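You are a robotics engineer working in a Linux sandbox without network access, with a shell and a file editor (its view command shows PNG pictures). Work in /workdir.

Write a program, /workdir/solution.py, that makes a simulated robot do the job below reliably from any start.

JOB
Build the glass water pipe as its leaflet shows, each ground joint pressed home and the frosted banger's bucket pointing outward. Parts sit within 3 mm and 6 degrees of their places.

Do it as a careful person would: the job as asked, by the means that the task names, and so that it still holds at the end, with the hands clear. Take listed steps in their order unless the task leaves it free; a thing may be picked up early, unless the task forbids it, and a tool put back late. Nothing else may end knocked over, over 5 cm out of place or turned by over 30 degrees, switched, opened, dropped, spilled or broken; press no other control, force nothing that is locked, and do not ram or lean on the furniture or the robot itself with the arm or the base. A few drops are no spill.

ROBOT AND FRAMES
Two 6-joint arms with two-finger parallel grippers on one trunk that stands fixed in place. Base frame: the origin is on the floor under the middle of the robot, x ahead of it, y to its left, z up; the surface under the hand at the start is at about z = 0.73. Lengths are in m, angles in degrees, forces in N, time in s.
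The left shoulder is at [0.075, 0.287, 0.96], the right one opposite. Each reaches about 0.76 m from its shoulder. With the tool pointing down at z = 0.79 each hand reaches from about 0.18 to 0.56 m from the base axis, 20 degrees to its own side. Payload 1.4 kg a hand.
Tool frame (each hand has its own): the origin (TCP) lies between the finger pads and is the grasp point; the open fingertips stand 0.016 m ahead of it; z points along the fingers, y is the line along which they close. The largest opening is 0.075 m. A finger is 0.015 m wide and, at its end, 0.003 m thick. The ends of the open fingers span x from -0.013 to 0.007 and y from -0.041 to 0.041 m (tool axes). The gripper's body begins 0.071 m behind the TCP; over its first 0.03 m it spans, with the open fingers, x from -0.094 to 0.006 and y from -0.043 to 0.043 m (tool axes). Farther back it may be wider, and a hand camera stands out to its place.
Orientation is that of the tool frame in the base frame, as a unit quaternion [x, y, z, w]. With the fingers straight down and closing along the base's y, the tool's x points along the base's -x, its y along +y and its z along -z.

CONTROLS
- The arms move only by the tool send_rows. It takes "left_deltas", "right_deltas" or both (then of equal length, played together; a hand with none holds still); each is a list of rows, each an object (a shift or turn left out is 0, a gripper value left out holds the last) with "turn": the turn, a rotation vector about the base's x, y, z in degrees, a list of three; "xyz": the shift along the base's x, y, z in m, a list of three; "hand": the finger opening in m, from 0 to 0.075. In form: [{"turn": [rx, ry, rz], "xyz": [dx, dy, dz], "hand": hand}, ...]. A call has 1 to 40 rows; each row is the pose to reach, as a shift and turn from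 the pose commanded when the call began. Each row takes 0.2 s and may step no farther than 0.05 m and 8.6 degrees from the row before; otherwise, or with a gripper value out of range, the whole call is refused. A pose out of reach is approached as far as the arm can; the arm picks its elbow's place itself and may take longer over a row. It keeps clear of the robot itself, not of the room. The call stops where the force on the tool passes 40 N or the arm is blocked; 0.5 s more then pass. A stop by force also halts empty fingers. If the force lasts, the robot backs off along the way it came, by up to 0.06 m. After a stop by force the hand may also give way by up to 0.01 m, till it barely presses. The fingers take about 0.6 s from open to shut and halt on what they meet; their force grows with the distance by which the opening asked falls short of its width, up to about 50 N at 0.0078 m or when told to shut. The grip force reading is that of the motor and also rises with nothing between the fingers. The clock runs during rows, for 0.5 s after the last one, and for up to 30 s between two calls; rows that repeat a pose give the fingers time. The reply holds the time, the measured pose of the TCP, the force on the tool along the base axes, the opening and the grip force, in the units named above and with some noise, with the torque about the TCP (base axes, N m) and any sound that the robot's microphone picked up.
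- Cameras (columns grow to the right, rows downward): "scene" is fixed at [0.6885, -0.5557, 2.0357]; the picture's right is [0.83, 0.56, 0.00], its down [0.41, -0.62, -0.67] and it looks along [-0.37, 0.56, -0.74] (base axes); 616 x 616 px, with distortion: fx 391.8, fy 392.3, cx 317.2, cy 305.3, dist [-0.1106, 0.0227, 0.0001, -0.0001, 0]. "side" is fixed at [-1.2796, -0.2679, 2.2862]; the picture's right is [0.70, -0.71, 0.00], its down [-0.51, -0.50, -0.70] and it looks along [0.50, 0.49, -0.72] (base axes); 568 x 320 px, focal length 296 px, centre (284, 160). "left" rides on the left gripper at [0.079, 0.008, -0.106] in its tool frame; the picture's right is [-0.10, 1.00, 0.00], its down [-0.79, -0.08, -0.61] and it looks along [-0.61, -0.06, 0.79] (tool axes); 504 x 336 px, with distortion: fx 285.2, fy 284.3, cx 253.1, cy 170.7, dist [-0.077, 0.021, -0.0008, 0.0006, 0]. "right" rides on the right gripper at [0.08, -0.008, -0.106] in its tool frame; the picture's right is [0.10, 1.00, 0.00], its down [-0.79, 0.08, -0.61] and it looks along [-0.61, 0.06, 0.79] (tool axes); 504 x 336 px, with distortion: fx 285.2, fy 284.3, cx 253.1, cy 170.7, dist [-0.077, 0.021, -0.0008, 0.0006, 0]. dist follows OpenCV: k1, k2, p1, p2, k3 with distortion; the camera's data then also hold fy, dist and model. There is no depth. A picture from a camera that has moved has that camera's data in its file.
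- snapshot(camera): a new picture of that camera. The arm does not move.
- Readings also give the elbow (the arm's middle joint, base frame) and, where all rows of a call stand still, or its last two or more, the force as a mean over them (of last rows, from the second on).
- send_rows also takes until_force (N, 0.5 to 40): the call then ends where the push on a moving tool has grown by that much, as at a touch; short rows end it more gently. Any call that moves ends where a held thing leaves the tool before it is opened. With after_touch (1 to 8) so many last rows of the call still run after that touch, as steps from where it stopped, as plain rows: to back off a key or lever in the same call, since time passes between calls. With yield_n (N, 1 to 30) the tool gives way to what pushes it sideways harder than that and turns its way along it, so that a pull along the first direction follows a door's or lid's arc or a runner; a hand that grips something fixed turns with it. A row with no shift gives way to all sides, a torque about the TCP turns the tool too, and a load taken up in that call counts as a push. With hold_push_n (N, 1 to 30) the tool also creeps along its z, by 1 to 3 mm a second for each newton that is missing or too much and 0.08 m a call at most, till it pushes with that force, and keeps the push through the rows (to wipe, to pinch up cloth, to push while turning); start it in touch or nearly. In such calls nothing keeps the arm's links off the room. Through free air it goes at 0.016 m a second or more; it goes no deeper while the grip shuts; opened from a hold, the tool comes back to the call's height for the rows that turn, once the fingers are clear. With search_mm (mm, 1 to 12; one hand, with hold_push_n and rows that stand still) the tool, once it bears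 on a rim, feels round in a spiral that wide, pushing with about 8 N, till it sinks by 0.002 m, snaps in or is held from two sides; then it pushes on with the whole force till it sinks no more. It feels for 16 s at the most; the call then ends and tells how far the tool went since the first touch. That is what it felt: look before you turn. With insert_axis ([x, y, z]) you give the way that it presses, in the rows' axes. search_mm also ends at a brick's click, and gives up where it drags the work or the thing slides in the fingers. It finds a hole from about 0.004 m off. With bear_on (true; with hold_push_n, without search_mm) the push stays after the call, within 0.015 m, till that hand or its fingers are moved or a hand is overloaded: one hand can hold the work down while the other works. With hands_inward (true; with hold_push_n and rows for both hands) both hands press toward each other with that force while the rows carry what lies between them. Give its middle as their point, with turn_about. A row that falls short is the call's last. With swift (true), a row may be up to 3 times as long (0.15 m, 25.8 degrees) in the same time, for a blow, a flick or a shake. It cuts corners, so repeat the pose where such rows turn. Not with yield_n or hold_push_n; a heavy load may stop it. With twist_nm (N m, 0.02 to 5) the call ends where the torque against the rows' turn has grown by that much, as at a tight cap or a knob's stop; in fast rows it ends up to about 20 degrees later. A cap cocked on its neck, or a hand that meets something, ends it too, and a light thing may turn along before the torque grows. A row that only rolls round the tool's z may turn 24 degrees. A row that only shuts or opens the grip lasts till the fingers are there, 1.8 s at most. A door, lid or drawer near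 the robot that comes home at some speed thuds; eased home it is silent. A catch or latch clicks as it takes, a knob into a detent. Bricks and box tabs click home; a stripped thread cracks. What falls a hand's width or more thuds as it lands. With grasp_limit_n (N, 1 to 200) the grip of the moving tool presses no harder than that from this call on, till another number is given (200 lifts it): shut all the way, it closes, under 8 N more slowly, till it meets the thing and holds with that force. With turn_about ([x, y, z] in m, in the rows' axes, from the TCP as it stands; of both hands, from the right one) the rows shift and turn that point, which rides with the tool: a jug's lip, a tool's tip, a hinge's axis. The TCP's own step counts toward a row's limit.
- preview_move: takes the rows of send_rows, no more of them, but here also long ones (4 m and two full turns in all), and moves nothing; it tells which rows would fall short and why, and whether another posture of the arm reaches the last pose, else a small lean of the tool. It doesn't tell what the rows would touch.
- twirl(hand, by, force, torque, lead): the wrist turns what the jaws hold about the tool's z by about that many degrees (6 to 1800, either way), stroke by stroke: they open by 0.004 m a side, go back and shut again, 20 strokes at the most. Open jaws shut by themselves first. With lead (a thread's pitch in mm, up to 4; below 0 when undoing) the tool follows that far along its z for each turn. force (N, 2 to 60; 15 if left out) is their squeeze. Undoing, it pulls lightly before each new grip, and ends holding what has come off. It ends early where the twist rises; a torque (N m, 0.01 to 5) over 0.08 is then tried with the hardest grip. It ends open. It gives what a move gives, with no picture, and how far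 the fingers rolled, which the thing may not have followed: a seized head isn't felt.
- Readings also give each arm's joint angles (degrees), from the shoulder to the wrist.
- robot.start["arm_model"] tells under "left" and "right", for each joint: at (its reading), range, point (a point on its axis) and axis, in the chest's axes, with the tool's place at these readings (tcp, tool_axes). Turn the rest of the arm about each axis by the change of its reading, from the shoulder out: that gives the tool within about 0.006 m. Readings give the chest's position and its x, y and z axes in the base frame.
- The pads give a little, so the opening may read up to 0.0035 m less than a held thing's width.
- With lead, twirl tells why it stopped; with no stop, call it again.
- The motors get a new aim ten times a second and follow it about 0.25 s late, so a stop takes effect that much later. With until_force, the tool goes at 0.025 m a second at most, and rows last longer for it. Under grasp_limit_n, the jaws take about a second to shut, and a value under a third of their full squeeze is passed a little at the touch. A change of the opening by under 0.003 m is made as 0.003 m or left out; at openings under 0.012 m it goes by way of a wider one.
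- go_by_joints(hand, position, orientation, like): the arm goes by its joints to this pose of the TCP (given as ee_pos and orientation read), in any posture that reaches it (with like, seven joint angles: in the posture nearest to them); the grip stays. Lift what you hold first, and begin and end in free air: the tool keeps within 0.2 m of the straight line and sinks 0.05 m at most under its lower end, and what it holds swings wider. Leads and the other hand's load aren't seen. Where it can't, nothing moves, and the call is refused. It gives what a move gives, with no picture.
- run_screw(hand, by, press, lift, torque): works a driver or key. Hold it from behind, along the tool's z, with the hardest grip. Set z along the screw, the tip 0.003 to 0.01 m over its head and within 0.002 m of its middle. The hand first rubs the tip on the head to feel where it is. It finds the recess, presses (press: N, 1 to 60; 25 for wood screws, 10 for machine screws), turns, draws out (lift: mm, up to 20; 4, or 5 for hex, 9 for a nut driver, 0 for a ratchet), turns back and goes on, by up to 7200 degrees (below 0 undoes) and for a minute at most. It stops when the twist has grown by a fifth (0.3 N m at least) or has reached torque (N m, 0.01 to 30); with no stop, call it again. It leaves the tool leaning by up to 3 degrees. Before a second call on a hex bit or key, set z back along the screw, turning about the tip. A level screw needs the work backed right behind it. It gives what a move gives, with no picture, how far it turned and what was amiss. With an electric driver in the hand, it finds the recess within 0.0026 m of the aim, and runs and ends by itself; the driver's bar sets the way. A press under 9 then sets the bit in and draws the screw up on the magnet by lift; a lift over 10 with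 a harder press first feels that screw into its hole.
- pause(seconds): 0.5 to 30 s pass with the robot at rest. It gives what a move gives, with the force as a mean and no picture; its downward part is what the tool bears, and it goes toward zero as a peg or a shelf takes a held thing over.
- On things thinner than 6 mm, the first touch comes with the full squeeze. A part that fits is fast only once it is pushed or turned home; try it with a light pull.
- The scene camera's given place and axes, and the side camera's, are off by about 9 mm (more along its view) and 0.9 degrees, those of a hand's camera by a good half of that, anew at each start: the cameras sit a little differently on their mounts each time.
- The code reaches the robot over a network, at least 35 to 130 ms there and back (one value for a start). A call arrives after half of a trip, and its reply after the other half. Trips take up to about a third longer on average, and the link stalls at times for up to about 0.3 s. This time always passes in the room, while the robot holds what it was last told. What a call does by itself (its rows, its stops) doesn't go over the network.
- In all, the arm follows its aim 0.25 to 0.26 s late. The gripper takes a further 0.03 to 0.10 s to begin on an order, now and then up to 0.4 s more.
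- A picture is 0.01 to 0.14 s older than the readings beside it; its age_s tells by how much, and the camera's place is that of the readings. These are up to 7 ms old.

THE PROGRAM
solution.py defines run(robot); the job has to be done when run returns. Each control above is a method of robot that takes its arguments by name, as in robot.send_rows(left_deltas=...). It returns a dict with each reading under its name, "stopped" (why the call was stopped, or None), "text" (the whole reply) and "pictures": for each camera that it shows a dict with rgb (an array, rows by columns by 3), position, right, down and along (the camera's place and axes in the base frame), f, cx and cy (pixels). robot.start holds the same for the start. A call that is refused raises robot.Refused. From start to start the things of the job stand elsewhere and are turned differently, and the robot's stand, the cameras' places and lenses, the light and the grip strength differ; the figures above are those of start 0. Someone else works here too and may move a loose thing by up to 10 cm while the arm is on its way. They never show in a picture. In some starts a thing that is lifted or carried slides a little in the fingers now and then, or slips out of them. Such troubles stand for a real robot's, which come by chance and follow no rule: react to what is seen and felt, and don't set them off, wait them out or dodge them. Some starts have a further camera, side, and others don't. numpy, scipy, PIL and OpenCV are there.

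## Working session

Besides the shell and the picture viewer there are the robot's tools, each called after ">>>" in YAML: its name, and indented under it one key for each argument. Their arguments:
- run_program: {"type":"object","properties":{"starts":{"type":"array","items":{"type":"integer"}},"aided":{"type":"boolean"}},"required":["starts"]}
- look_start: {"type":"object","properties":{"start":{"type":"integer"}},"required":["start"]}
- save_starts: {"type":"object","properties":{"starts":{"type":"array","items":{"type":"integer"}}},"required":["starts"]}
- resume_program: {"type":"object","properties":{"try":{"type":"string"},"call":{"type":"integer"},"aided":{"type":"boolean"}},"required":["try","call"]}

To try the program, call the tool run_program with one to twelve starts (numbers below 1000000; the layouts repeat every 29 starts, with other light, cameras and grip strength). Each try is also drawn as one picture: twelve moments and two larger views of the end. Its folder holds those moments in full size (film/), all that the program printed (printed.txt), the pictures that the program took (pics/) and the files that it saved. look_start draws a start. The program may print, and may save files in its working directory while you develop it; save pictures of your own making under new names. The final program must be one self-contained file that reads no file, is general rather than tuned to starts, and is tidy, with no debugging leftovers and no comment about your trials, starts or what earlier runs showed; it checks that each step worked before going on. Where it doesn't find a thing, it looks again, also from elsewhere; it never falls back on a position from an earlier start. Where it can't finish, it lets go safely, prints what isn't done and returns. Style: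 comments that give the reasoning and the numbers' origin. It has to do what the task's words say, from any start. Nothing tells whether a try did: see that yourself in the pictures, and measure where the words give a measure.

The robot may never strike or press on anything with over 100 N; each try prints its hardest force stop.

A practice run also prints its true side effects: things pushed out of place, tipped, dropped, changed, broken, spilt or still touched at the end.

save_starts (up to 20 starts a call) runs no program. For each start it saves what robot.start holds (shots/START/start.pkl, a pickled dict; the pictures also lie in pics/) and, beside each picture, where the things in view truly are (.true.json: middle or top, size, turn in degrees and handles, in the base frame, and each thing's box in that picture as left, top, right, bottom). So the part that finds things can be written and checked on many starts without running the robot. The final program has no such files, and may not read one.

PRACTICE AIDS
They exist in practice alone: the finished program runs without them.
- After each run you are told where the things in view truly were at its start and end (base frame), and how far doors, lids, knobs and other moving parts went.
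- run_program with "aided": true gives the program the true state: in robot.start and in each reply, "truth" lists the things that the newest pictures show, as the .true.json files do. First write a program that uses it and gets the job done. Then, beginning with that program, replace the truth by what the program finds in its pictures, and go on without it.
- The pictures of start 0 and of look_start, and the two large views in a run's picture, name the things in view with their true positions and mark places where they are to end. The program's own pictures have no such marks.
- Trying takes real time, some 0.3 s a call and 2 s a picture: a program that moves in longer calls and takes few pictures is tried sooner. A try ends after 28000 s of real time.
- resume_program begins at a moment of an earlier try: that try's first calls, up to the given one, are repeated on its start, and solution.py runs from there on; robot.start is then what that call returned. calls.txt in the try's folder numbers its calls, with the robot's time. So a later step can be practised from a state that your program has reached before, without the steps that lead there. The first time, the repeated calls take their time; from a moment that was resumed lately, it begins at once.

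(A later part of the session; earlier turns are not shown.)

```bash
cd /workdir && cat src/50_world.py src/52_view.py
```

```text
# ----------------------------------------------------------------------------- the gripper

# Camera in the tool's frame as the robot reports it: shift and rotation vector.
MOUNT = {1: (0.0794, 0.0077, -0.107, -0.4967, -0.5474, 1.6014), -1: (0.0797, -0.0077, -0.106, -0.5333, -0.484, 1.4153)}
# Edges of the left gripper's fingers that its camera sees against the background, triangulated
# from pictures at several openings: finger (sign of y), outward direction, corners in mm with y
# counted from that finger's face. The right gripper is the mirror image.
FINGER_EDGES = [
    (-1, (0, -1, 0), [(8.2, -1.7, 9.7), (8.2, -5.2, -10.5), (8.3, -6.1, -15.9), (8.5, -17.2, -42.9),
                      (8.4, -23.1, -56.4), (8.2, -23.2, -63.2)]),
    (1, (0, 1, 0), [(8.0, 2.2, 9.9), (8.1, 5.2, -7.8), (7.7, 6.8, -14.8), (6.6, 22.0, -48.5), (6.6, 23.0, -53.1),
                    (6.2, 23.4, -66.1)]),
    (-1, (0, 1, 0), [(5.5, -0.3, 14.9), (-6.4, -0.1, 13.9)]),
    (1, (0, -1, 0), [(6.7, 0.1, 14.1), (-6.1, 0.2, 15.2)]),
    (-1, (0, 1, 0), [(-8.9, -0.1, 9.8), (-17.4, -0.1, 0.2), (-30.1, -0.9, -13.9), (-46.8, -2.0, -32.3),
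                     (-53.2, -2.4, -39.9)]),
    (1, (0, -1, 0), [(-9.4, 0.1, 9.9), (-17.4, 0.0, 0.1), (-29.5, 0.8, -13.3), (-43.3, 1.8, -28.3)]),
    (1, (0, 0, 1), [(8.3, -29.4, -65.9), (8.2, -13.3, -65.8)])]
# Cross-sections of a finger in mm: place along z, x of its far edge, thickness.
FINGER_SECTIONS = [(14.5, -6.5, 1.4), (-14, -30, 6), (-52, -63, 22.5), (-71, -90, 23.3)]
FINGER = [[(x, y, z) for z, far, thick in pair for x, y in ((8, 0), (8, thick), (far, 0), (far, thick * 0.8))]
          for pair in zip(FINGER_SECTIONS, FINGER_SECTIONS[1:])]
FINGERS = {sign: [Block(OTHER, np.array(piece) * (1, sign, 1)) for piece in FINGER] for sign in (-1, 1)}
HAND_BODY = [box(OTHER, (-94, 8), (-43, 43), (-92, -65)), rod(OTHER, (-44, 0, -92), (-44, 0, -200), 33)]
HAND_CAMERA = [box(OTHER, (0, 70), (-8, 8), (-130, -115)), box(OTHER, (65, 105), (-26, 26), (-135, -100))]
LINKS = [[rod(OTHER, (0, 0, -25), (0, 0, reach / MM + 25), 38)] for reach in (UPPER_ARM, FOREARM, WRIST_LINK)]
PLATFORM = [box(OTHER, (-80, 160), (-410, 410), (820, 910))]


def hand_spheres():
    """The gripper as spheres in the tool's frame: middles when shut, radii, and the way (along y) that each opens."""
    z, far, thick = np.array(FINGER_SECTIONS[::-1]).T
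    spheres = []
    for at in np.r_[15.5, 11, 5, -2, -9, -17, -27, -38, -50, -62]:
        edge, wall = np.interp(at, z, far) - 1, np.interp(at, z, thick) + 0.5
        spheres += [(x, sign * y, at, 0, sign) for x in np.linspace(8, edge, 2 + int((8 - edge) / 13))
                    for y in (0, wall) for sign in (-1, 1)]
    spheres += [(x, y, -82, 14, 0) for x in np.linspace(-84, -3, 5) for y in np.linspace(-36, 36, 4)]
    spheres += [(-44, 0, at, 40, 0) for at in (-115, -140, -166)]
    spheres += [(x, 0, -122, 10, 0) for x in (10, 35, 60)] + [(85, y, -114, 21, 0) for y in (-8, 8)]
    spheres = np.array(spheres)
    return spheres[:, :3] * MM, spheres[:, 3] * MM, spheres[:, 4]


HAND_POINTS, HAND_RADII, HAND_OPENS = hand_spheres()


def hand_points(poses, opening):
    """The spheres' middles for a stack of tool poses, with one opening or one for each."""
    spread = np.multiply.outer(opening / 2, HAND_OPENS)[..., None] * poses[:, None, :3, 1]
    return carry(poses, HAND_POINTS) + spread


# ----------------------------------------------------------------------------- what is where

class Body:
    """A rigid thing. Its pose is kept relative to what bears it: a rack, the part below or a hand."""

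    def __init__(self, name, solids, first):
        self.name, self.solids, self.states = name, solids, slice(first, first + 6)
        self.parent, self.local, self.missed = None, None, False
        self.round = len(solids) == 1 and isinstance(solids[0], Lathe)
        self.looks = sorted({solid.look for solid in solids})
        self.skin = np.concatenate([carry(solid.pose, solid.skin()) for solid in solids])
        self.middle = (self.skin.min(0) + self.skin.max(0)) / 2
        self.radius = length(self.skin - self.middle).max()

    @property
    def known(self):
        return self.local is not None and (self.parent is None or self.parent.known)

    @property
    def lost(self):
        """A thing that was missed at its place stays an obstacle there until it is found again."""
        return self.local is None or self.missed or self.parent is not None and self.parent.lost

    @property
    def pose(self):
        return self.local if self.parent is None else self.parent.pose @ self.local

    @property
    def centre(self):
        return carry(self.pose, self.middle)

    def rides_on(self, body):
        return self is body or isinstance(self.parent, Body) and self.parent.rides_on(body)

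    def sensitivity(self, size):
        """How the body moves in the world with each of the estimated states."""
        out = np.zeros((6, size)) if self.parent is None else self.parent.sensitivity(size)
        out[:, self.states] = adjoint(self.pose)
        return out

    def save(self):
        return self.local

    def restore(self, saved, step):
        self.local = None if saved is None else saved @ nudge(step)


class Arm:
    """An arm's readings and the errors in them: the camera's seat (6), then per joint a zero
    error (6), the give under the arm's weight (6) and the play that it happens to sit in (6)."""
    known, lost = True, False
    PLAY = np.array([0.2, 0.08, 0.08, 0.15, 0.25, 0.25]) * DEG
    GIVE = np.array([0, 0.05, 0.0, 0.7, 0.7, 0]) * DEG
    SPREAD = np.r_[[5 * MM] * 3, [0.45 * DEG] * 3, [1.3 * DEG] * 6, np.array([0, 0.05, 0.08, 0.5, 0.5, 0]) * DEG, PLAY]

    def __init__(self, name, side, first):
        self.name, self.side, self.states = name, side, slice(first, first + 24)
        self.errors = np.r_[np.zeros(12), self.GIVE, np.zeros(6)]
        self.q = self.q_seen = self.read = self.reported_mount = self.opening = None

    def set_read(self, pose):
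        self.read, self.q = pose, joints_for(self.side, pose)
        self.torques = gravity_torques(*forward(self.side, self.q))
        self.restore(self.errors, 0)

    def save(self):
        return self.errors

    def restore(self, saved, step):
        self.errors = saved + step
        self.mount = nudge(np.array(MOUNT[self.side])) @ nudge(self.errors[:6])
        self.pose, self.points, self.axes = forward(self.side, self.q + self.slack(self.torques))

    def slack(self, torques):
        return self.errors[6:12] + self.errors[12:18] * torques + self.errors[18:]

    def reading_at(self, pose):
        """The joint angles that the arm reads when its tool truly is at pose."""
        q = joints_for(self.side, pose)
        return q - self.slack(gravity_torques(*forward(self.side, q)))

    def hand(self):
        """The gripper as groups of solids with their poses."""
        fingers = [(FINGERS[sign], self.pose @ frame((0, sign * self.opening / 2, 0))) for sign in (-1, 1)]
        return fingers + [(HAND_BODY, self.pose)]

    def whole(self):
        links = [(solids, frame(a, swing(UP, unit(b - a)))) for solids, a, b in zip(LINKS, self.points[1:], self.points[2:])]
        return self.hand() + [(HAND_CAMERA, self.pose)] + links

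    def sensitivity(self, size):
        out = np.zeros((6, size))
        joints = np.c_[np.cross(self.points, self.axes), self.axes].T
        out[:, self.states][:, 6:] = np.c_[joints, joints * self.torques, joints]
        return out

    @property
    def camera(self):
        return self.pose @ self.mount

    def camera_sensitivity(self, size):
        out = self.sensitivity(size)
        out[:, self.states][:, :6] = adjoint(self.camera)
        return out

    def finger_outline(self):
        rows = []
        for sign, outward, corners in FINGER_EDGES:
            corners = np.array(corners) * MM + (0, sign * self.opening / 2, 0)
            for a, b in zip(corners, corners[1:]):
                count = int(np.clip(length(b - a) / (2.5 * MM), 2, 8))
                rows += [np.r_[a + (k + 0.5) / count * (b - a), unit(b - a), outward] for k in range(count)]
        rows = np.array(rows) * np.tile((1, self.side, 1), 3)
        return rows[:, :3], rows[:, 3:6], rows[:, 6:]


class World:
    """All poses and the arms' errors in one Kalman filter that is fed with outlines in pictures."""

    def __init__(self):
        self.arms = {1: Arm("left", 1, 0), -1: Arm("right", -1, 24)}
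        shapes = dict(SHAPES, **{"base": BASE, "left rack": RACK, "right rack": RACK, "leaflet": LEAFLET})
        self.bodies = {name: Body(name, solids, 48 + 6 * k) for k, (name, solids) in enumerate(shapes.items())}
        self.base, self.racks = self.bodies["base"], {1: self.bodies["left rack"], -1: self.bodies["right rack"]}
        self.size = 48 + 6 * len(self.bodies)
        self.covariance = np.diag(np.r_[Arm.SPREAD, Arm.SPREAD, np.zeros(self.size - 48)] ** 2)
        self.nodes = list(self.arms.values()) + list(self.bodies.values())

    def known_bodies(self):
        return [body for body in self.bodies.values() if body.known]

    def seat(self, part):
        """Where the part belongs, turned like the base: that points the banger's bucket outward."""
        parent, foot, _ = SEATS[part.name]
        return frame(carry(self.bodies[parent].pose, np.array(foot) * MM), self.base.pose[:3, :3])

    def in_socket(self, part):
        return part.parent is self.bodies[SEATS[part.name][0]]

    def put(self, body, parent, pose, spread, about=None):
        """Start afresh with this body at pose."""
        body.parent, body.missed = parent, False
        body.local = pose if parent is None else inverse(parent.pose) @ pose
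        self.covariance[body.states] = 0
        self.covariance[:, body.states] = 0
        self.loosen(body, spread, about)

    def loosen(self, body, spread, about=None):
        """Allow for a shift (mm) and a turn (degrees) in the frame about, or else upright about its middle."""
        about = frame(body.centre) if about is None else about
        root = adjoint(inverse(body.pose) @ about) * spread * np.repeat([MM, DEG], 3)
        root[5] *= not body.round
        self.covariance[body.states, body.states] += root @ root.T

    def save(self):
        return self.covariance.copy(), [(node, vars(node).copy()) for node in self.nodes]

    def restore(self, saved):
        self.covariance = saved[0].copy()
        for node, state in saved[1]:
            vars(node).update(state)

    def age(self, arm):
        """A joint that has moved by a degree or so has forgotten where in its play it sat."""
        moved = np.inf if arm.q_seen is None else abs(arm.q - arm.q_seen)
        keep, arm.q_seen = 0.97 * np.exp(-moved / (1.5 * DEG)) * np.ones(6), arm.q
        play = np.arange(arm.states.stop - 6, arm.states.stop)
        self.covariance[play] *= keep[:, None]
        self.covariance[:, play] *= keep
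        self.covariance[play, play] += (1 - keep ** 2) * Arm.PLAY ** 2
        arm.restore(arm.errors * np.r_[np.ones(18), keep], 0)

    def screens(self, arm):
        """Every solid that can hide a thing from this arm's camera, as (owner, solid, pose)."""
        other = self.arms[-arm.side]
        groups = ([(body, body.solids, body.pose) for body in self.bodies.values() if not body.lost]
                  + [(arm, *group) for group in arm.hand()] + [(other, *group) for group in other.whole()])
        return [(owner, solid, pose) for owner, solids, pose in groups for solid in solids]

    def outlines(self, view, bodies, spacing=4):
        """Where the bodies show against another look, a point each spacing pixels:
        world points, pixels, outward normals, looks and the index of the body."""
        camera = view.arm.camera
        eye, found = camera[:3, 3], [np.zeros((0, 11))]
        for index, body in enumerate(bodies):
            for solid in body.solids:
                place = body.pose @ solid.pose
                ahead = carry(inverse(camera) @ place, solid.middle)
                if ahead[2] + solid.radius < 0.02 or np.hypot(*ahead[:2]) - 1.6 * solid.radius > 1.2 * ahead[2]:
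                    continue
                step = spacing * max(length(ahead), 0.08) / view.focal * (1.5 if isinstance(solid, Block) else 1)
                points, along, outward = solid.outline(carry(inverse(place), eye), step)
                found.append(np.c_[carry(place, points), along @ place[:3, :3].T, outward @ place[:3, :3].T,
                                   np.tile((solid.look, index), (len(points), 1))])
        found = np.concatenate(found)
        pixels, normals, keep = view.normals(camera, found[:, :3], found[:, 3:6], found[:, 6:9])
        points, pixels, normals, (looks, owners) = found[keep, :3], pixels[keep], normals[keep], found[keep, 9:].T.astype(int)
        rays = view.rays(camera, np.concatenate([pixels + by * normals for by in (0.4, 2.5, -1.5)]))
        keep, distance = np.ones(len(points), bool), length(points - eye) - 0.7 * MM
        for owner, solid, pose in self.screens(view.arm):
            beside, outside, inside = first_hit([solid], pose, eye, rays).reshape(3, -1)
            alike, own = looks == solid.look, owners == (bodies.index(owner) if owner in bodies else -1)
            keep &= np.where(alike & own, np.isinf(beside),
                             (np.minimum(outside, inside) > distance) & (np.isinf(outside) | ~alike))
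        return points[keep], pixels[keep], normals[keep], looks[keep], owners[keep]

    def measure(self, view, bodies):
        """For each body in view and for the camera's own fingers: the outline (pixels, normals, looks), how
        a motion of the body against the camera shifts it, and how the states make that motion."""
        arm, terms = view.arm, {}
        points, pixels, normals, looks, owners = self.outlines(view, bodies)
        pieces = [(body, *(each[owners == k] for each in (points, pixels, normals, looks))) for k, body in enumerate(bodies)]
        live = arm is self.arms[arm.side]
        if live:
            points, along, outward = arm.finger_outline()
            pixels, normals, keep = view.normals(arm.mount, points, along, outward)
            pieces.append((arm, carry(arm.pose, points[keep]), pixels[keep], normals[keep], np.full(keep.sum(), OTHER)))
        for body, points, *outline in pieces:
            if len(points) > 3:
                pull = view.gradients(arm.camera, points, outline[1])
                chain = body.sensitivity(self.size) - live * arm.camera_sensitivity(self.size)
                terms[view, body] = outline, np.c_[pull, np.cross(points, pull)], chain
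        return terms

    def agreement(self, views, body):
        """The share of the outline of the body, and of all that it bears, which the views show within 2 pixels.
        It is low, too, where little of that is in view."""
        shown, family = [np.zeros(5, bool)], [each for each in self.bodies.values() if not each.lost and each.rides_on(body)]
        for view in views:
            _, pixels, normals, looks, _ = self.outlines(view, family)
            if len(pixels):
                shown.append(view.edges(pixels, normals, looks, 2)[1] > 0)
        return np.concatenate(shown).mean()

    def fit(self, views, bodies):
        """Update from these views, seeking each outline within ever fewer pixels. An outline
        that still disagrees in the end belongs to something that has moved, and is left out."""
        saved = [node.save() for node in self.nodes]
        values, vectors = np.linalg.eigh(self.covariance)
        root = (vectors * np.sqrt(np.maximum(values, 0)))[:, values > 1e-14]
        step, information, widest = np.zeros(root.shape[1]), np.eye(root.shape[1]), np.inf
        for most in (45, 30, 18, 10, 5, 3):
            if most > 1.5 * widest:
                continue
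            terms, widest = [], 0
            for view in views:
                for outline, slopes, chain in self.measure(view, bodies).values():
                    chain = chain @ root
                    reach = min(most, 8 + 4 * np.sqrt((slopes @ (chain @ chain.T) * slopes).sum(1).mean()))
                    misfit, trust = view.edges(*outline, int(reach))
                    widest = max(widest, reach)
                    if most > 5 or ((abs(misfit) < most / 2) & (trust > 0)).mean() > 0.3:
                        terms.append((misfit, trust, slopes, chain, max(0.6, reach / 5)))
            start = step
            for _ in range(4):
                information, pull = np.eye(len(step)), -step
                for misfit, trust, slopes, chain, scale in terms:
                    left = misfit - slopes @ (chain @ (step - start))
                    # Neighbouring points share their errors: an outline counts as some 25 points at most.
                    weight = trust / (1 + (left / scale) ** 2) ** 1.5 / (scale ** 2 * (1 + len(left) / 25))
                    information = information + chain.T @ (slopes.T @ (weight[:, None] * slopes)) @ chain
                    pull = pull + chain.T @ (slopes.T @ (weight * left))
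                step = step + np.linalg.solve(information, pull)
            change = root @ step
            for node, before in zip(self.nodes, saved):
                node.restore(before, change[node.states])
        self.covariance = root @ np.linalg.solve(information, root.T)
        return step @ step


# ----------------------------------------------------------------------------- seeing

def segment(rgb):
    """The chance of each look, for blocks of 2 x 2 pixels, by the small U-Net at the end of this file.
    Glass has no colour or edge of its own to go by, so it has to be told from its surroundings."""
    layers = iter(network())

    def layer(x):
        kernel, bias = next(layers)
        rim = len(kernel) // 2
        windows = sliding_window_view(np.pad(x, ((rim, rim), (rim, rim), (0, 0))), kernel.shape[:2], (0, 1))
        return np.tensordot(windows, kernel, ((3, 4, 2), (0, 1, 2))) + bias

    def block(x):
        x = np.maximum(x, 0)
        return np.maximum(x + layer(x), 0)

    def fold(x):
        return x.reshape(len(x) // 2, 2, x.shape[1] // 2, -1).swapaxes(1, 2).reshape(len(x) // 2, x.shape[1] // 2, -1)

    def unfold(x):
        return x.reshape(*x.shape[:2], 2, -1).swapaxes(1, 2).reshape(2 * len(x), 2 * x.shape[1], -1)

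    rows, columns = rgb.shape[:2]
    x = (np.sqrt(rgb / white_of(rgb) + 0.02) - 0.7) @ np.array([[1, 1, 1], [4, 0, -4], [-3, 6, -3]]).T
    levels = [np.pad(x.astype(np.float32), ((0, -rows % 16), (0, -columns % 16), (0, 0)))]
    for _ in range(4):
        levels.append(block(layer(fold(levels[-1]))))
    x = block(levels.pop())
    for finer in levels[:0:-1]:
        x = block(unfold(layer(x)) + finer)
    x = layer(np.maximum(layer(x), 0))[:rows // 2, :columns // 2]
    x = np.exp(x - x.max(2, keepdims=True))
    return np.moveaxis(x / x.sum(2, keepdims=True), 2, 0).copy()


def white_of(rgb):
    """The brightness of the table and the wall, which fill most of any picture."""
    return max(np.percentile(rgb[::4, ::4].mean(2), 85), 1)


def sample(image, pixels):
    pixels = np.asarray(pixels, np.float32)
    return cv2.remap(image, pixels[..., 0], pixels[..., 1], cv2.INTER_LINEAR, borderMode=cv2.BORDER_REPLICATE)


class View:
    """One picture of a hand's camera, with what it shows and the way between points and pixels."""

    def __init__(self, arm, picture):
        self.arm, self.rgb = arm, picture["rgb"]
        self.focal, self.centre = picture["f"], np.array([picture["cx"], picture["cy"]])
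        self.scale = np.array([picture["f"], picture.get("fy", picture["f"])])
        self.dist = np.array(picture.get("dist", np.zeros(5)), float)
        self.extent = np.array(self.rgb.shape[1::-1])
        self.chances = segment(self.rgb)
        self.clutter = self.chances[CLEAR:].sum(0)  # any of the parts
        # The fingers are dark; their edge lies half way between the darkest and the brightest nearby.
        shade = cv2.GaussianBlur((self.rgb.mean(2) / white_of(self.rgb)).astype(np.float32), (0, 0), 0.7)
        low, high = cv2.erode(shade, np.ones((7, 7))), cv2.dilate(shade, np.ones((7, 7)))
        self.darkness = 0.5 + 2 * (np.where((low < 0.45) & (high - low > 0.2), (low + high) / 2, 0.45) - shade)

    def chance(self, look, pixels):
        return sample(self.darkness, pixels) if look == OTHER else sample(self.chances[look], (pixels - 0.5) / 2)

    def edges(self, pixels, normals, looks, reach):
        """How far out along each normal its look ends, the nearest end within reach, and how sharply (0: not at all)."""
        steps = np.arange(-reach, reach + 1)
        spots = pixels[:, None] + normals[:, None] * steps[:, None]
        profiles = np.zeros(spots.shape[:2])
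        for look in set(looks):
            profiles[looks == look] = self.chance(look, spots[looks == look])
        inner, outer = profiles[:, :-1] - 0.5, 0.5 - profiles[:, 1:]
        ends = (inner >= 0) & (outer > 0) & self.inside(spots[:, 1:], 1)
        # Where a rack or the plate gives way to a part, it is only hidden and does not end.
        ends &= ~np.isin(looks, (BAMBOO, PLATE))[:, None] | (sample(self.clutter, (spots[:, 1:] - 0.5) / 2) < 0.25)
        places = steps[:-1] + inner / np.maximum(inner + outer, 1e-9) * ends
        nearest = np.arange(len(pixels)), np.where(ends, abs(places), np.inf).argmin(1)
        return places[nearest], ends[nearest] * np.clip((inner + outer)[nearest] / 0.25, 0, 1)

    def distort(self, flat):
        k1, k2, p1, p2, k3 = self.dist
        x, y = flat[..., 0], flat[..., 1]
        rr = np.minimum(x * x + y * y, 2.5)
        grow = 1 + rr * (k1 + rr * (k2 + rr * k3))
        return np.stack([x * grow + 2 * p1 * x * y + p2 * (rr + 2 * x * x),
                         y * grow + p1 * (rr + 2 * y * y) + 2 * p2 * x * y], -1)

    def project(self, camera, points):
        local = carry(inverse(camera), points)
        return self.distort(local[..., :2] / np.maximum(local[..., 2:], 1e-3)) * self.scale + self.centre

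    def rays(self, camera, pixels):
        flat = bent = (pixels - self.centre) / self.scale
        for _ in range(4):
            flat = flat + bent - self.distort(flat)
        return unit(np.c_[flat, np.ones(len(flat))] @ camera[:3, :3].T)

    def inside(self, pixels, border=3):
        return ((pixels > border) & (pixels < self.extent - 1 - border)).all(-1)

    def normals(self, camera, points, along, outward):
        """Pixels of outline points, their outward normals in the picture, and which are in view."""
        pixels = self.project(camera, points)
        normals = unit((self.project(camera, points + 1e-4 * along) - pixels)[:, ::-1] * (1e3, -1e3))
        normals *= np.where(((self.project(camera, points + 1e-4 * outward) - pixels) * normals).sum(1) < 0, -1, 1)[:, None]
        return pixels, normals, self.inside(pixels) & ((points - camera[:3, 3]) @ camera[:3, 2] > 0.02)

    def gradients(self, camera, points, normals):
        """Pixels that each point's picture moves along its normal for each metre that it moves."""
        moved = self.project(camera, points[:, None] + 1e-5 * np.eye(3)) - self.project(camera, points)[:, None]
        return (moved * normals[:, None]).sum(2) / 1e-5
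```

```bash
cd /workdir && cat src/55_plan.py src/60_motion.py
```

```text
# ----------------------------------------------------------------------------- planning

BACK_OFF = 0.05      # along the fingers, which takes their tips clear of any part
SPARE = 0.018        # by which the fingers open wider than the part
LIFT = 0.045         # takes any part out of its hole in the rack
GOOD_ENOUGH = 3.2    # merit of a move that needs no search for a regrasp; the best have about 4.7
PARK = {side: frame((0.30, 0.33 * side, 1.02), tool_axes(0.0, 25 * DEG)) for side in (1, -1)}


class Grips:
    """The ways to hold a part: tool poses in its frame, with width, worth and the push that each may give.

    The fingers close across one of its cylinders, pitched by any angle to the cylinder's axis."""

    def __init__(self, part):
        poses, widths, worths, pushes = [], [], [], []
        for solid in part.solids:
            for z0, z1, r0, slope in zip(solid.z0, solid.z1, solid.r0, solid.slope):
                in_socket = solid is part.solids[0] and z0 < (SEATS[part.name][2] - 0.1) * MM
                if in_socket or abs(slope) > 0.05 or z1 - z0 < (5 if part.round else 9) * MM:
                    continue
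                height, depth, pitch, spin = combinations(
                    np.linspace(z0 + 2 * MM, z1 - 2 * MM, 4), np.array([0, 6, 11]) * MM,
                    np.arange(-135, 130, 10) * DEG, [0.0] if part.round else np.arange(24) * 15 * DEG)
                tools = frame(np.outer(height, UP), tool_axes(spin, pitch)) @ frame(np.outer(-depth, UP))
                contact = self.contact(tools, z0, z1)
                width, tools = 2 * max(r0, r0 + slope * (z1 - z0)), solid.pose @ tools
                good = contact > 4 * MM
                # No wider piece of the part may come between the fingers, even 2 mm off the aim.
                for miss in (-2 * MM, 2 * MM):
                    points = hand_points(shifted(tools[good], miss * solid.pose[:3, 2]), width + 1 * MM)
                    room = clearance_from(part.solids, frame(), points.reshape(-1, 3), 0.045)
                    good[good] = (room.reshape(points.shape[:2]) > HAND_RADII).all(1)
                # A push beside the joint pries at it, and from about 1 N m on tips the base.
                lever = length(carry(solid.pose, np.outer(height[good], UP))[:, :2])
                poses += [tools[good]]
                widths += [np.full(good.sum(), width)]
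                worths += [np.minimum(contact[good] / (14 * MM), 1) - 15 * depth[good] - 6 * lever]
                pushes += [np.minimum(0.75 / np.maximum(lever, 1e-3), 30)]
        self.poses, self.widths, self.worths, self.pushes = map(np.concatenate, (poses, widths, worths, pushes))

    @staticmethod
    def contact(tools, z0, z1):
        """Length of the cylinder's axis that lies on the pads, 2 mm inside the fingers' edges."""
        x, _, z = np.moveaxis(carry(inverse(tools), np.outer(np.linspace(z0, z1, 24), UP)), -1, 0) / MM
        at, far, _ = np.array(FINGER_SECTIONS[::-1]).T
        return ((abs(z - 0.5) < 12.5) & (x < 6) & (x > np.interp(z, at, far) + 2)).mean(1) * (z1 - z0)


def rest_poses(part):
    """How a part can rest on a level top: its poses with the middle over the origin, the steadiest first."""
    normals = -ConvexHull(part.skin).equations[:, :3]
    if part.round:
        outline = np.c_[np.hypot(*part.skin[:, :2].T), part.skin[:, 2]]
        flat = -ConvexHull(np.r_[outline, outline * (-1, 1)]).equations
        normals = np.c_[abs(flat[:, 0]), 0 * flat[:, 0], flat[:, 1]]
    heights = ((part.skin.mean(0) - part.skin) @ normals.T).max(0)
    kept = []
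    for k in np.argsort(heights):
        near = angle_between(normals, normals[k]) < 25 * DEG
        if heights[k] < heights[near].min() + 1 * MM and all(angle_between(normals[k], n) > 12 * DEG for n in kept):
            kept.append(normals[k])
    axes = np.array([swing(normal, UP) for normal in kept])
    return frame(np.c_[-(axes @ part.middle)[:, :2], -(part.skin @ axes[:, 2].T).min(0)], axes)


def backed_off(pose, by=BACK_OFF):
    return shifted(pose, -by * pose[..., :3, 2])


class Move:
    """Taking a part with a grip (the tool's pose in its frame) and bringing it to the pose goal."""

    def __init__(self, merit, arm, grip, width, push, goal, to_seat):
        self.merit, self.arm, self.grip, self.width, self.push = merit, arm, grip, width, push
        self.goal, self.to_seat = goal, to_seat


class Planner:
    """Finds grips, viewpoints and ways for the arms that keep clear of everything known."""

    def __init__(self, world):
        self.world, self.random = world, np.random.default_rng(0)
        self.grips = {name: Grips(world.bodies[name]) for name in SEATS}

    def room(self, arm, poses, opening, ignore=(), close=(), sweep=(0,)):
        """Clearance of the arm and its load at each tool pose, with the other arm shifted by each of sweep. The
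        fingertips may come 6 mm nearer to the table and to the bodies in close, since a touch there is harmless."""
        world = self.world
        joints = forward(arm.side, joints_for(arm.side, poses))[1]
        forearm = np.stack([joints[:, 3] + share * (joints[:, 2] - joints[:, 3]) for share in (0, 0.25, 0.5)], 1)
        loads = [body for body in world.known_bodies() if body.parent is arm]
        points = np.concatenate([hand_points(poses, opening), forearm]
                                + [carry(poses @ body.local, body.skin) for body in loads], 1)
        radii, leeway = np.zeros((2, points.shape[1]))
        radii[:len(HAND_RADII) + 3] = np.r_[HAND_RADII, [0.05] * 3]
        leeway[np.flatnonzero(HAND_POINTS[:, 2] > -0.02)] = 6 * MM
        room, flat = points[..., 2] - TABLE_Z + leeway, points.reshape(-1, 3)
        # The leaflet and the robot are known less well than the glass, so they get a wider berth.
        things = [(body.solids, body.pose, leeway if body in close else -0.01 if body.solids is LEAFLET else 0)
                  for body in world.known_bodies() if body not in ignore and body not in loads]
        things += [(PLATFORM, frame(), -0.005)]
        things += [(solids, shifted(pose, by), -0.015) for solids, pose in world.arms[-arm.side].whole() for by in sweep]
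        for solids, pose, allowance in things:
            room = np.minimum(room, clearance_from(solids, pose, flat, 0.1).reshape(room.shape) + allowance)
        if world.base.known:
            room = np.minimum(room, BENCH_HALF_WIDTH - abs(points[..., 1] - world.base.pose[1, 3]))
        return (room - radii).min(1)

    def merit(self, arm, poses, widths, lift, part, close):
        """How good each tool pose is for closing on the part or letting it go; -inf where it will not do."""
        merit = np.full(len(poses), -np.inf)
        index = np.flatnonzero((abs(poses[:, 2, 1]) < 0.3) & (poses[:, 2, 2] < 0.1))
        poses, widths = poses[index], widths[index]
        q = joints_for(arm.side, poses)
        margin = np.minimum.reduce([joint_margin(q)] + [
            joint_margin(joints_for(arm.side, pose)) for pose in (shifted(poses, lift * UP), backed_off(poses))])
        room = np.where(margin > 4 * DEG, 1.0, -1.0)
        for tools, opening in ((poses, widths + SPARE), (poses, widths), (backed_off(poses), widths + SPARE)):
            left = np.flatnonzero(room > 2 * MM)
            for batch in (left[first:first + 300] for first in range(0, len(left), 300)):
                room[batch] = np.minimum(room[batch], self.room(arm, tools[batch], opening[batch], [part], close, ()))
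        ease = np.minimum(room / (12 * MM), 1) + np.minimum(margin / (12 * DEG), 1)
        strain = abs(poses[:, 2, 1]) + 0.1 * abs(q[:, 5]) + 0.1 * abs(q[:, 4] - np.pi / 2)
        merit[index] = np.where(room > 2 * MM, ease - strain, -np.inf)
        return merit

    def rate(self, arm, part, poses, grips, widths, lift, close=()):
        """Merit of each grip (columns) on the part at each pose (rows), and the poses spun about its axis to suit."""
        poses = poses[:, None]
        if part.round:
            axis = poses[..., :3, 2]
            tilted = turn(np.multiply.outer(angle_between(axis, UP), (0, 1, 0)))
            poses = (upright(poses[..., :3, 3], heading(axis)) @ frame(axes=tilted)
                     @ upright((0, 0, 0), np.arange(24) * 15 * DEG))
        tools = poses[:, None] @ grips[:, None]
        widths = np.broadcast_to(widths[:, None], tools.shape[:3]).ravel()
        merit = self.merit(arm, tools.reshape(-1, 4, 4), widths, lift, part, close).reshape(tools.shape[:3])
        return merit.max(2), poses[np.arange(len(poses))[:, None], merit.argmax(2)]

    def rate_seat(self, arm, part, grips, widths):
        """Like rate, at the part's seat. A low pitch lets the camera see the joint and spares the soft wrist."""
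        parent, _, depth = SEATS[part.name]
        merit, poses = self.rate(arm, part, self.world.seat(part)[None], grips, widths, depth * MM + 0.015,
                                 [self.world.bodies[parent]])
        pitch = angle_between(grips[:, :3, 2], -UP) * np.where(grips[:, 2, 0] < 0, 1, -1.5)
        return merit[0] - 0.8 * abs(pitch - 12 * DEG), poses[0]

    def rate_pick(self, arm, part, grips, widths):
        supports = [self.world.base, *self.world.racks.values(), part.parent]
        merit, poses = self.rate(arm, part, part.pose[None], grips, widths, LIFT, supports)
        return merit[0], poses[0]

    def resting_places(self, part):
        """Stacks of poses for the part on the table with 25 mm to spare for rolling: in its steadiest rest and, on a wide
        foot, so nearly upright that it will right itself. The table begins 0.26 m in front of the base."""
        rests, lean = [rest_poses(part)[0]], self.steadiness(part, frame()) - 12 * DEG
        if lean > 8 * DEG:
            rests += [frame(-(part.skin @ axes[2]).min() * UP, axes) for axes in (np.eye(3), turn((0, lean, 0)))]
        for rest in rests:
            count = 30 if rest[2, 2] > 0.9 else 300
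            spots = self.world.base.pose[:3, 3] + self.random.uniform((-0.18, -0.42, 0), (0.06, 0.42, 0), (4 * count, 3))
            poses = upright(spots, self.random.uniform(-np.pi, np.pi, len(spots))) @ rest
            points = carry(poses, part.skin)
            room = np.min([clearance_from(body.solids, body.pose, points.reshape(-1, 3)).reshape(points.shape[:2]).min(1)
                           for body in self.world.known_bodies() if body is not part], 0)
            yield poses[room > 0.025][:count]

    @staticmethod
    def steadiness(part, rest):
        """The angle by which a standing part has to tip before it falls."""
        points = carry(rest, part.skin)
        foot = points[points[:, 2] < 0.5 * MM, :2]
        weight = points.mean(0)
        ways = leaning(np.arange(16) * np.pi / 8, np.array([1.0, 0]), np.array([0, 1.0]))
        return np.arctan2(((foot - weight[:2]) @ ways.T).max(0).min(), weight[2])

    @staticmethod
    def spread_out(grips, merit, count=8):
        """The best grips that differ from one another in their direction."""
        chosen = []
        for k in np.argsort(-merit):
            if merit[k] == -np.inf or len(chosen) == count:
                break
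            if all(abs(grips[k, :3, :3] - grips[j, :3, :3]).max() > 0.1 for j in chosen):
                chosen.append(k)
        return np.array(chosen, int)

    def move(self, merit, arm, part, k, start, goal, to_seat):
        """The move with the part's grip k, which was rated with the part spun to start and to goal."""
        grips, spin = self.grips[part.name], inverse(part.pose) @ start
        return Move(merit, arm, spin @ grips.poses[k], grips.widths[k], grips.pushes[k], goal @ inverse(spin), to_seat)

    def seat_worths(self, part, push=0):
        """For each arm: what each grip is worth for seating the part with this push, and the part's pose then."""
        grips, worths = self.grips[part.name], {}
        for arm in self.world.arms.values():
            merit, poses = self.rate_seat(arm, part, grips.poses, grips.widths)
            worths[arm] = np.where(grips.pushes >= push, merit + grips.worths, -np.inf), poses
        return worths

    def stopovers(self, part, worths):
        """The places on the table from which the part is best taken to its seat, with that move's merit."""
        grips, chosen = self.grips[part.name], []
        for places in self.resting_places(part):
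            onward = np.full(len(places), -9.0)
            for arm, (worth, _) in worths.items():
                few = self.spread_out(grips.poses, worth, 14)
                if len(few):
                    merit = self.rate(arm, part, places, grips.poses[few], grips.widths[few], LIFT)[0]
                    onward = np.maximum(onward, (merit + worth[few]).max(1))
            best = np.argsort(-onward)[:50]
            chosen.append((places[best], onward[best]))
        return map(np.concatenate, zip(*chosen))

    def next_move(self, part, push=0):
        """The pick and the put-down that bring the part to its seat, or else to a place on the table
        from where a new grip will: a lying part is first turned so that it points at the arm."""
        grips, worths, moves = self.grips[part.name], self.seat_worths(part, push), []
        for arm, (worth, goals) in worths.items():
            fit = np.flatnonzero(worth > -np.inf)
            if len(fit):
                merit, starts = self.rate_pick(arm, part, grips.poses[fit], grips.widths[fit])
                best = (merit + worth[fit]).argmax()
                moves.append(self.move(merit[best] + worth[fit[best]], arm, part, fit[best], starts[best], goals[fit[best]], True))
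        if not self.world.in_socket(part) and all(move.merit < GOOD_ENOUGH for move in moves):
            places, onward = self.stopovers(part, worths)
            for arm in worths:
                picks, starts = self.rate_pick(arm, part, grips.poses, grips.widths)
                few = self.spread_out(grips.poses, picks + grips.worths)
                if len(few):
                    merit, goals = self.rate(arm, part, places, grips.poses[few], grips.widths[few], LIFT)
                    # The worse of the two moves counts most, and a regrasp has to gain something.
                    first = merit + (picks + grips.worths)[few] - 0.8
                    merit = 0.8 * np.minimum(first, onward[:, None]) + 0.1 * (first + onward[:, None]) - 0.5
                    place, k = np.unravel_index(merit.argmax(), merit.shape)
                    moves.append(self.move(merit.max(), arm, part, few[k], starts[few[k]], goals[place, k], False))
        return max((move for move in moves if move.merit > -5), default=None, key=lambda move: move.merit)

    def put_down(self, part):
        """A pose on the table for the part as it sits in the hand now; None if there is none."""
        arm, (places, onward) = part.parent, self.stopovers(part, self.seat_worths(part))
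        places = np.concatenate([places, *self.resting_places(part)])
        onward = np.r_[np.maximum(onward, 0), np.zeros(len(places) - len(onward))]
        merit, goals = self.rate(arm, part, places, inverse(part.local)[None], np.array([arm.opening]), LIFT)
        best = (merit[:, 0] + onward).argmax()
        return goals[best, 0] if merit[best, 0] > -np.inf else None

    def viewpoint(self, arm, target, distance, unlike=(), ignore=(), sweep=(0,)):
        """A tool pose whose camera sees the target from about this distance, clear of the fingers
        in the picture and, as far as can be, square to the directions in unlike."""
        yaw, pitch, far, side = combinations(np.arange(-120, 121, 15), np.arange(-25, 70, 13), (1, 1.25, 1.55), (-0.35, 0, 0.35))
        tools = frame(axes=tool_axes(heading(target - SHOULDER[arm.side]) + yaw * DEG, pitch * DEG))
        cameras = tools @ arm.mount
        sights = (cameras[:, :3, :3] @ unit(np.c_[side, 0 * side - 0.24, 0 * side + 1])[..., None])[..., 0]
        tools = shifted(tools, target - sights * (far * distance)[:, None] - cameras[:, :3, 3])
        q = joints_for(arm.side, tools)
        keep = joint_margin(q) > 7 * DEG
        tools, sights, q, far, side = tools[keep], sights[keep], q[keep], far[keep], side[keep]
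        if not len(tools):
            return None
        room = self.room(arm, tools, arm.opening, sweep=sweep)
        hidden = np.zeros(len(tools))
        for offset in np.r_[np.eye(3), -np.eye(3)] * 0.012:
            hidden += np.any([first_hit([solid], pose, target + offset, -sights) < far * distance
                              for owner, solid, pose in self.world.screens(arm) if owner is not arm and owner not in ignore], 0)
        merit = np.minimum(room / 0.04, 1) - 0.3 * hidden - (far - 1) - 0.2 * abs(side) - 0.05 * length(q - arm.q)
        for other in unlike:
            merit += 2 * length(np.cross(sights, unit(other))) / len(unlike)
        merit[room < 0.02] = -np.inf
        return tools[merit.argmax()] if merit.max() > -np.inf else None

    def route(self, arm, goal, opening):
        """Joint angles along a clear way to the goal, with the clearance at each; None if there is none.
        The way is the cheapest through a few raised poses, whose legs are checked only as they are needed."""
        ends = np.array([arm.pose, goal])
        raised = [shifted(ends, height * UP + back * unit((SHOULDER[arm.side] - ends[:, :3, 3]) * (1, 1, 0)))
                  for height, back in ((0.03, 0), (0.07, 0), (0.13, 0), (0.06, 0.07), (0.14, 0.1), (0, 0.08))]
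        q = joints_for(arm.side, np.concatenate([ends, backed_off(ends), PARK[arm.side][None]] + raised))
        q = np.r_[q, q[:2].mean(0) + self.random.normal(size=(12, 6)) * (0.2, 0.3, 0.3, 0.3, 0.2, 0.2)]
        poses = forward(arm.side, q)[0]
        room = self.room(arm, poses, opening)
        floor = min(0.012, room[0] - 2 * MM, room[1] - 2 * MM)
        keep = np.r_[True, True, (joint_margin(q[2:]) > 3 * DEG) & (room[2:] > floor)]
        q, poses = q[keep], poses[keep]
        cost = length(poses[:, None, :3, 3] - poses[:, :3, 3]) + 0.1 * length(q[:, None] - q) + 0.02
        legs = {}
        while True:
            total, previous = dijkstra(cost, indices=0, return_predecessors=True)
            if np.isinf(total[1]):
                return None
            stops = [1]
            while stops[0]:
                stops.insert(0, previous[stops[0]])
            pairs = list(zip(stops, stops[1:]))
            if all(pair in legs for pair in pairs):
                return [legs[pair] for pair in pairs]
            for a, b in set(pairs) - set(legs):
                along = np.linspace(q[a], q[b], 3 + int(cost[a, b] / 0.012))
                room = self.room(arm, forward(arm.side, along)[0], opening)
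                legs[a, b] = along, room
                crowding = (np.maximum(1 - room / 0.035, 0) ** 2).mean()
                cost[a, b] = cost[a, b] * (1 + 25 * crowding) if room.min() >= floor else np.inf


# ----------------------------------------------------------------------------- moving

STIFFNESS = np.array([80, 80, 80, 10, 10, 10])  # N m per radian with which each joint follows its aim


class Hands:
    """The robot's controls in terms of true tool poses.

    A joint comes to rest short of its aim by its friction and sag. Every move therefore
    changes the aim by as much as the joints have to change, which keeps that lag out of it."""

    def __init__(self, robot, world):
        self.robot, self.world, self.snaps = robot, world, 0
        self.note(robot.start)
        self.aim = {arm: arm.q for arm in world.arms.values()}
        for arm in world.arms.values():
            arm.reported_mount = inverse(arm.read) @ self.reported_camera(robot.start["pictures"][arm.name])

    @staticmethod
    def reported_camera(picture):
        axes = Rotation.from_matrix(np.c_[picture["right"], picture["down"], picture["along"]]).as_matrix()
        return frame(picture["position"], axes)

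    def note(self, reply):
        self.reply = reply
        self.snaps += "snap" in reply.get("text", "")
        for arm in self.world.arms.values():
            axes = Rotation.from_quat(reply[arm.name + "_orientation"]).as_matrix()
            arm.set_read(frame(reply[arm.name + "_ee_pos"], axes))
            arm.opening = reply[arm.name + "_opening"]

    def force(self, arm):
        """The force on the tool, as a mean where the last rows stood still."""
        return np.array(self.reply.get(arm.name + "_mean force", self.reply[arm.name + "_contact_force"]))

    def picture(self, arm):
        picture = self.robot.snapshot(camera=arm.name)["pictures"][arm.name]
        arm.set_read(self.reported_camera(picture) @ inverse(arm.reported_mount))
        self.world.age(arm)
        return View(arm, picture)

    def play(self, arm, aims, opening=None, **options):
        """Send the arm through these joint aims, a row each. Tells whether it was not stopped."""
        fingers = {} if opening is None else {"hand": float(np.clip(opening, 0, 0.075))}
        for first in range(0, len(aims), 40):
            batch, start = np.array(aims[first:first + 40]), forward(arm.side, self.aim[arm])[0]
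            steps = [between(start, pose) for pose in forward(arm.side, batch)[0]]
            rows = [dict(fingers, xyz=shift.tolist(), turn=(rotvec / DEG).tolist()) for shift, rotvec in steps]
            self.note(self.robot.send_rows(**{arm.name + "_deltas": rows}, **options))
            self.aim[arm] = arm.q if self.reply["stopped"] else batch[-1]
            if self.reply["stopped"]:
                self.aim = {arm: arm.q for arm in self.aim}
                return False
        return True

    @staticmethod
    def paced(arm, along, stride):
        """Rows along these joint angles that step by stride at most, and by 7.5 degrees."""
        poses = forward(arm.side, along)[0]
        turns = length(rotvec_of(poses[1:, :3, :3] @ poses[:-1, :3, :3].swapaxes(1, 2)))
        time = np.r_[0, np.cumsum(np.maximum(length(np.diff(poses[:, :3, 3], axis=0)) / stride, turns / (7.5 * DEG)) + 1e-6)]
        rows = np.linspace(0, time[-1], 2 + int(time[-1]))[1:]
        return list(np.transpose([np.interp(rows, time, angles) for angles in along.T]))

    def lag(self, arm):
        return self.aim[arm] - arm.q

    def glide(self, arm, pose, stride=0.012, still=0, opening=None):
        """Take the tool to a pose nearby along a straight line."""
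        shift, rotvec = between(arm.pose, pose)
        shares = np.linspace(0, 1, 2 + int(length(shift) / 0.015 + length(rotvec) / 0.2))
        along = np.array([arm.reading_at(moved_by(arm.pose, share * shift, share * rotvec)) for share in shares])
        rows = self.paced(arm, along - along[0] + self.aim[arm], stride)
        return self.play(arm, rows + rows[-1:] * still, opening)

    def settle(self, arm, pose, within=0.8 * MM, tries=3):
        """Correct until the tool is at pose; its height matters half as much."""
        for _ in range(tries):
            shift, rotvec = between(arm.pose, pose)
            if length(shift * (1, 1, 0.5)) < within and length(rotvec) < 1.2 * DEG:
                break
            if not self.glide(arm, moved_by(arm.pose, shift, 0.8 * rotvec)):
                return False
        return True

    def follow(self, arm, legs, opening=None):
        """Play a route of the planner's: slowly where there is little room, with a halt at each corner."""
        rows, start = [], joints_for(arm.side, arm.pose)
        first, last = self.aim[arm] - start, arm.reading_at(forward(arm.side, legs[-1][0][-1])[0]) - legs[-1][0][-1]
        way = np.cumsum([0] + [length(along[-1] - along[0]) for along, _ in legs]) + 1e-9
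        # On a long way the joints end up with another lag, which is best taken as none.
        fade = min(way[-1] / 0.5, 1) / way[-1]
        for (along, room), begin, end in zip(legs, way, way[1:]):
            share = np.linspace(begin, end, len(along))[:, None] * fade
            stride = np.clip(np.minimum(room[1:], room[:-1]), 0.012, 0.04)
            rows += self.paced(arm, along + (1 - share) * first + share * last, stride)
            rows += rows[-1:]
        return self.play(arm, rows, opening)

    def fingers(self, arm, opening, **options):
        return self.play(arm, [self.aim[arm]] * 2, opening, **options)

    def press(self, arm, rest, point, forces):
        """Push straight down through point with each of these forces in turn. From the aim rest,
        each joint is aimed past its place by what its share of that force makes it give."""
        torques = np.cross(arm.axes, point - arm.points) @ -UP
        return self.play(arm, [rest + torques * force * (1 / STIFFNESS + Arm.GIVE) for force in forces])
```

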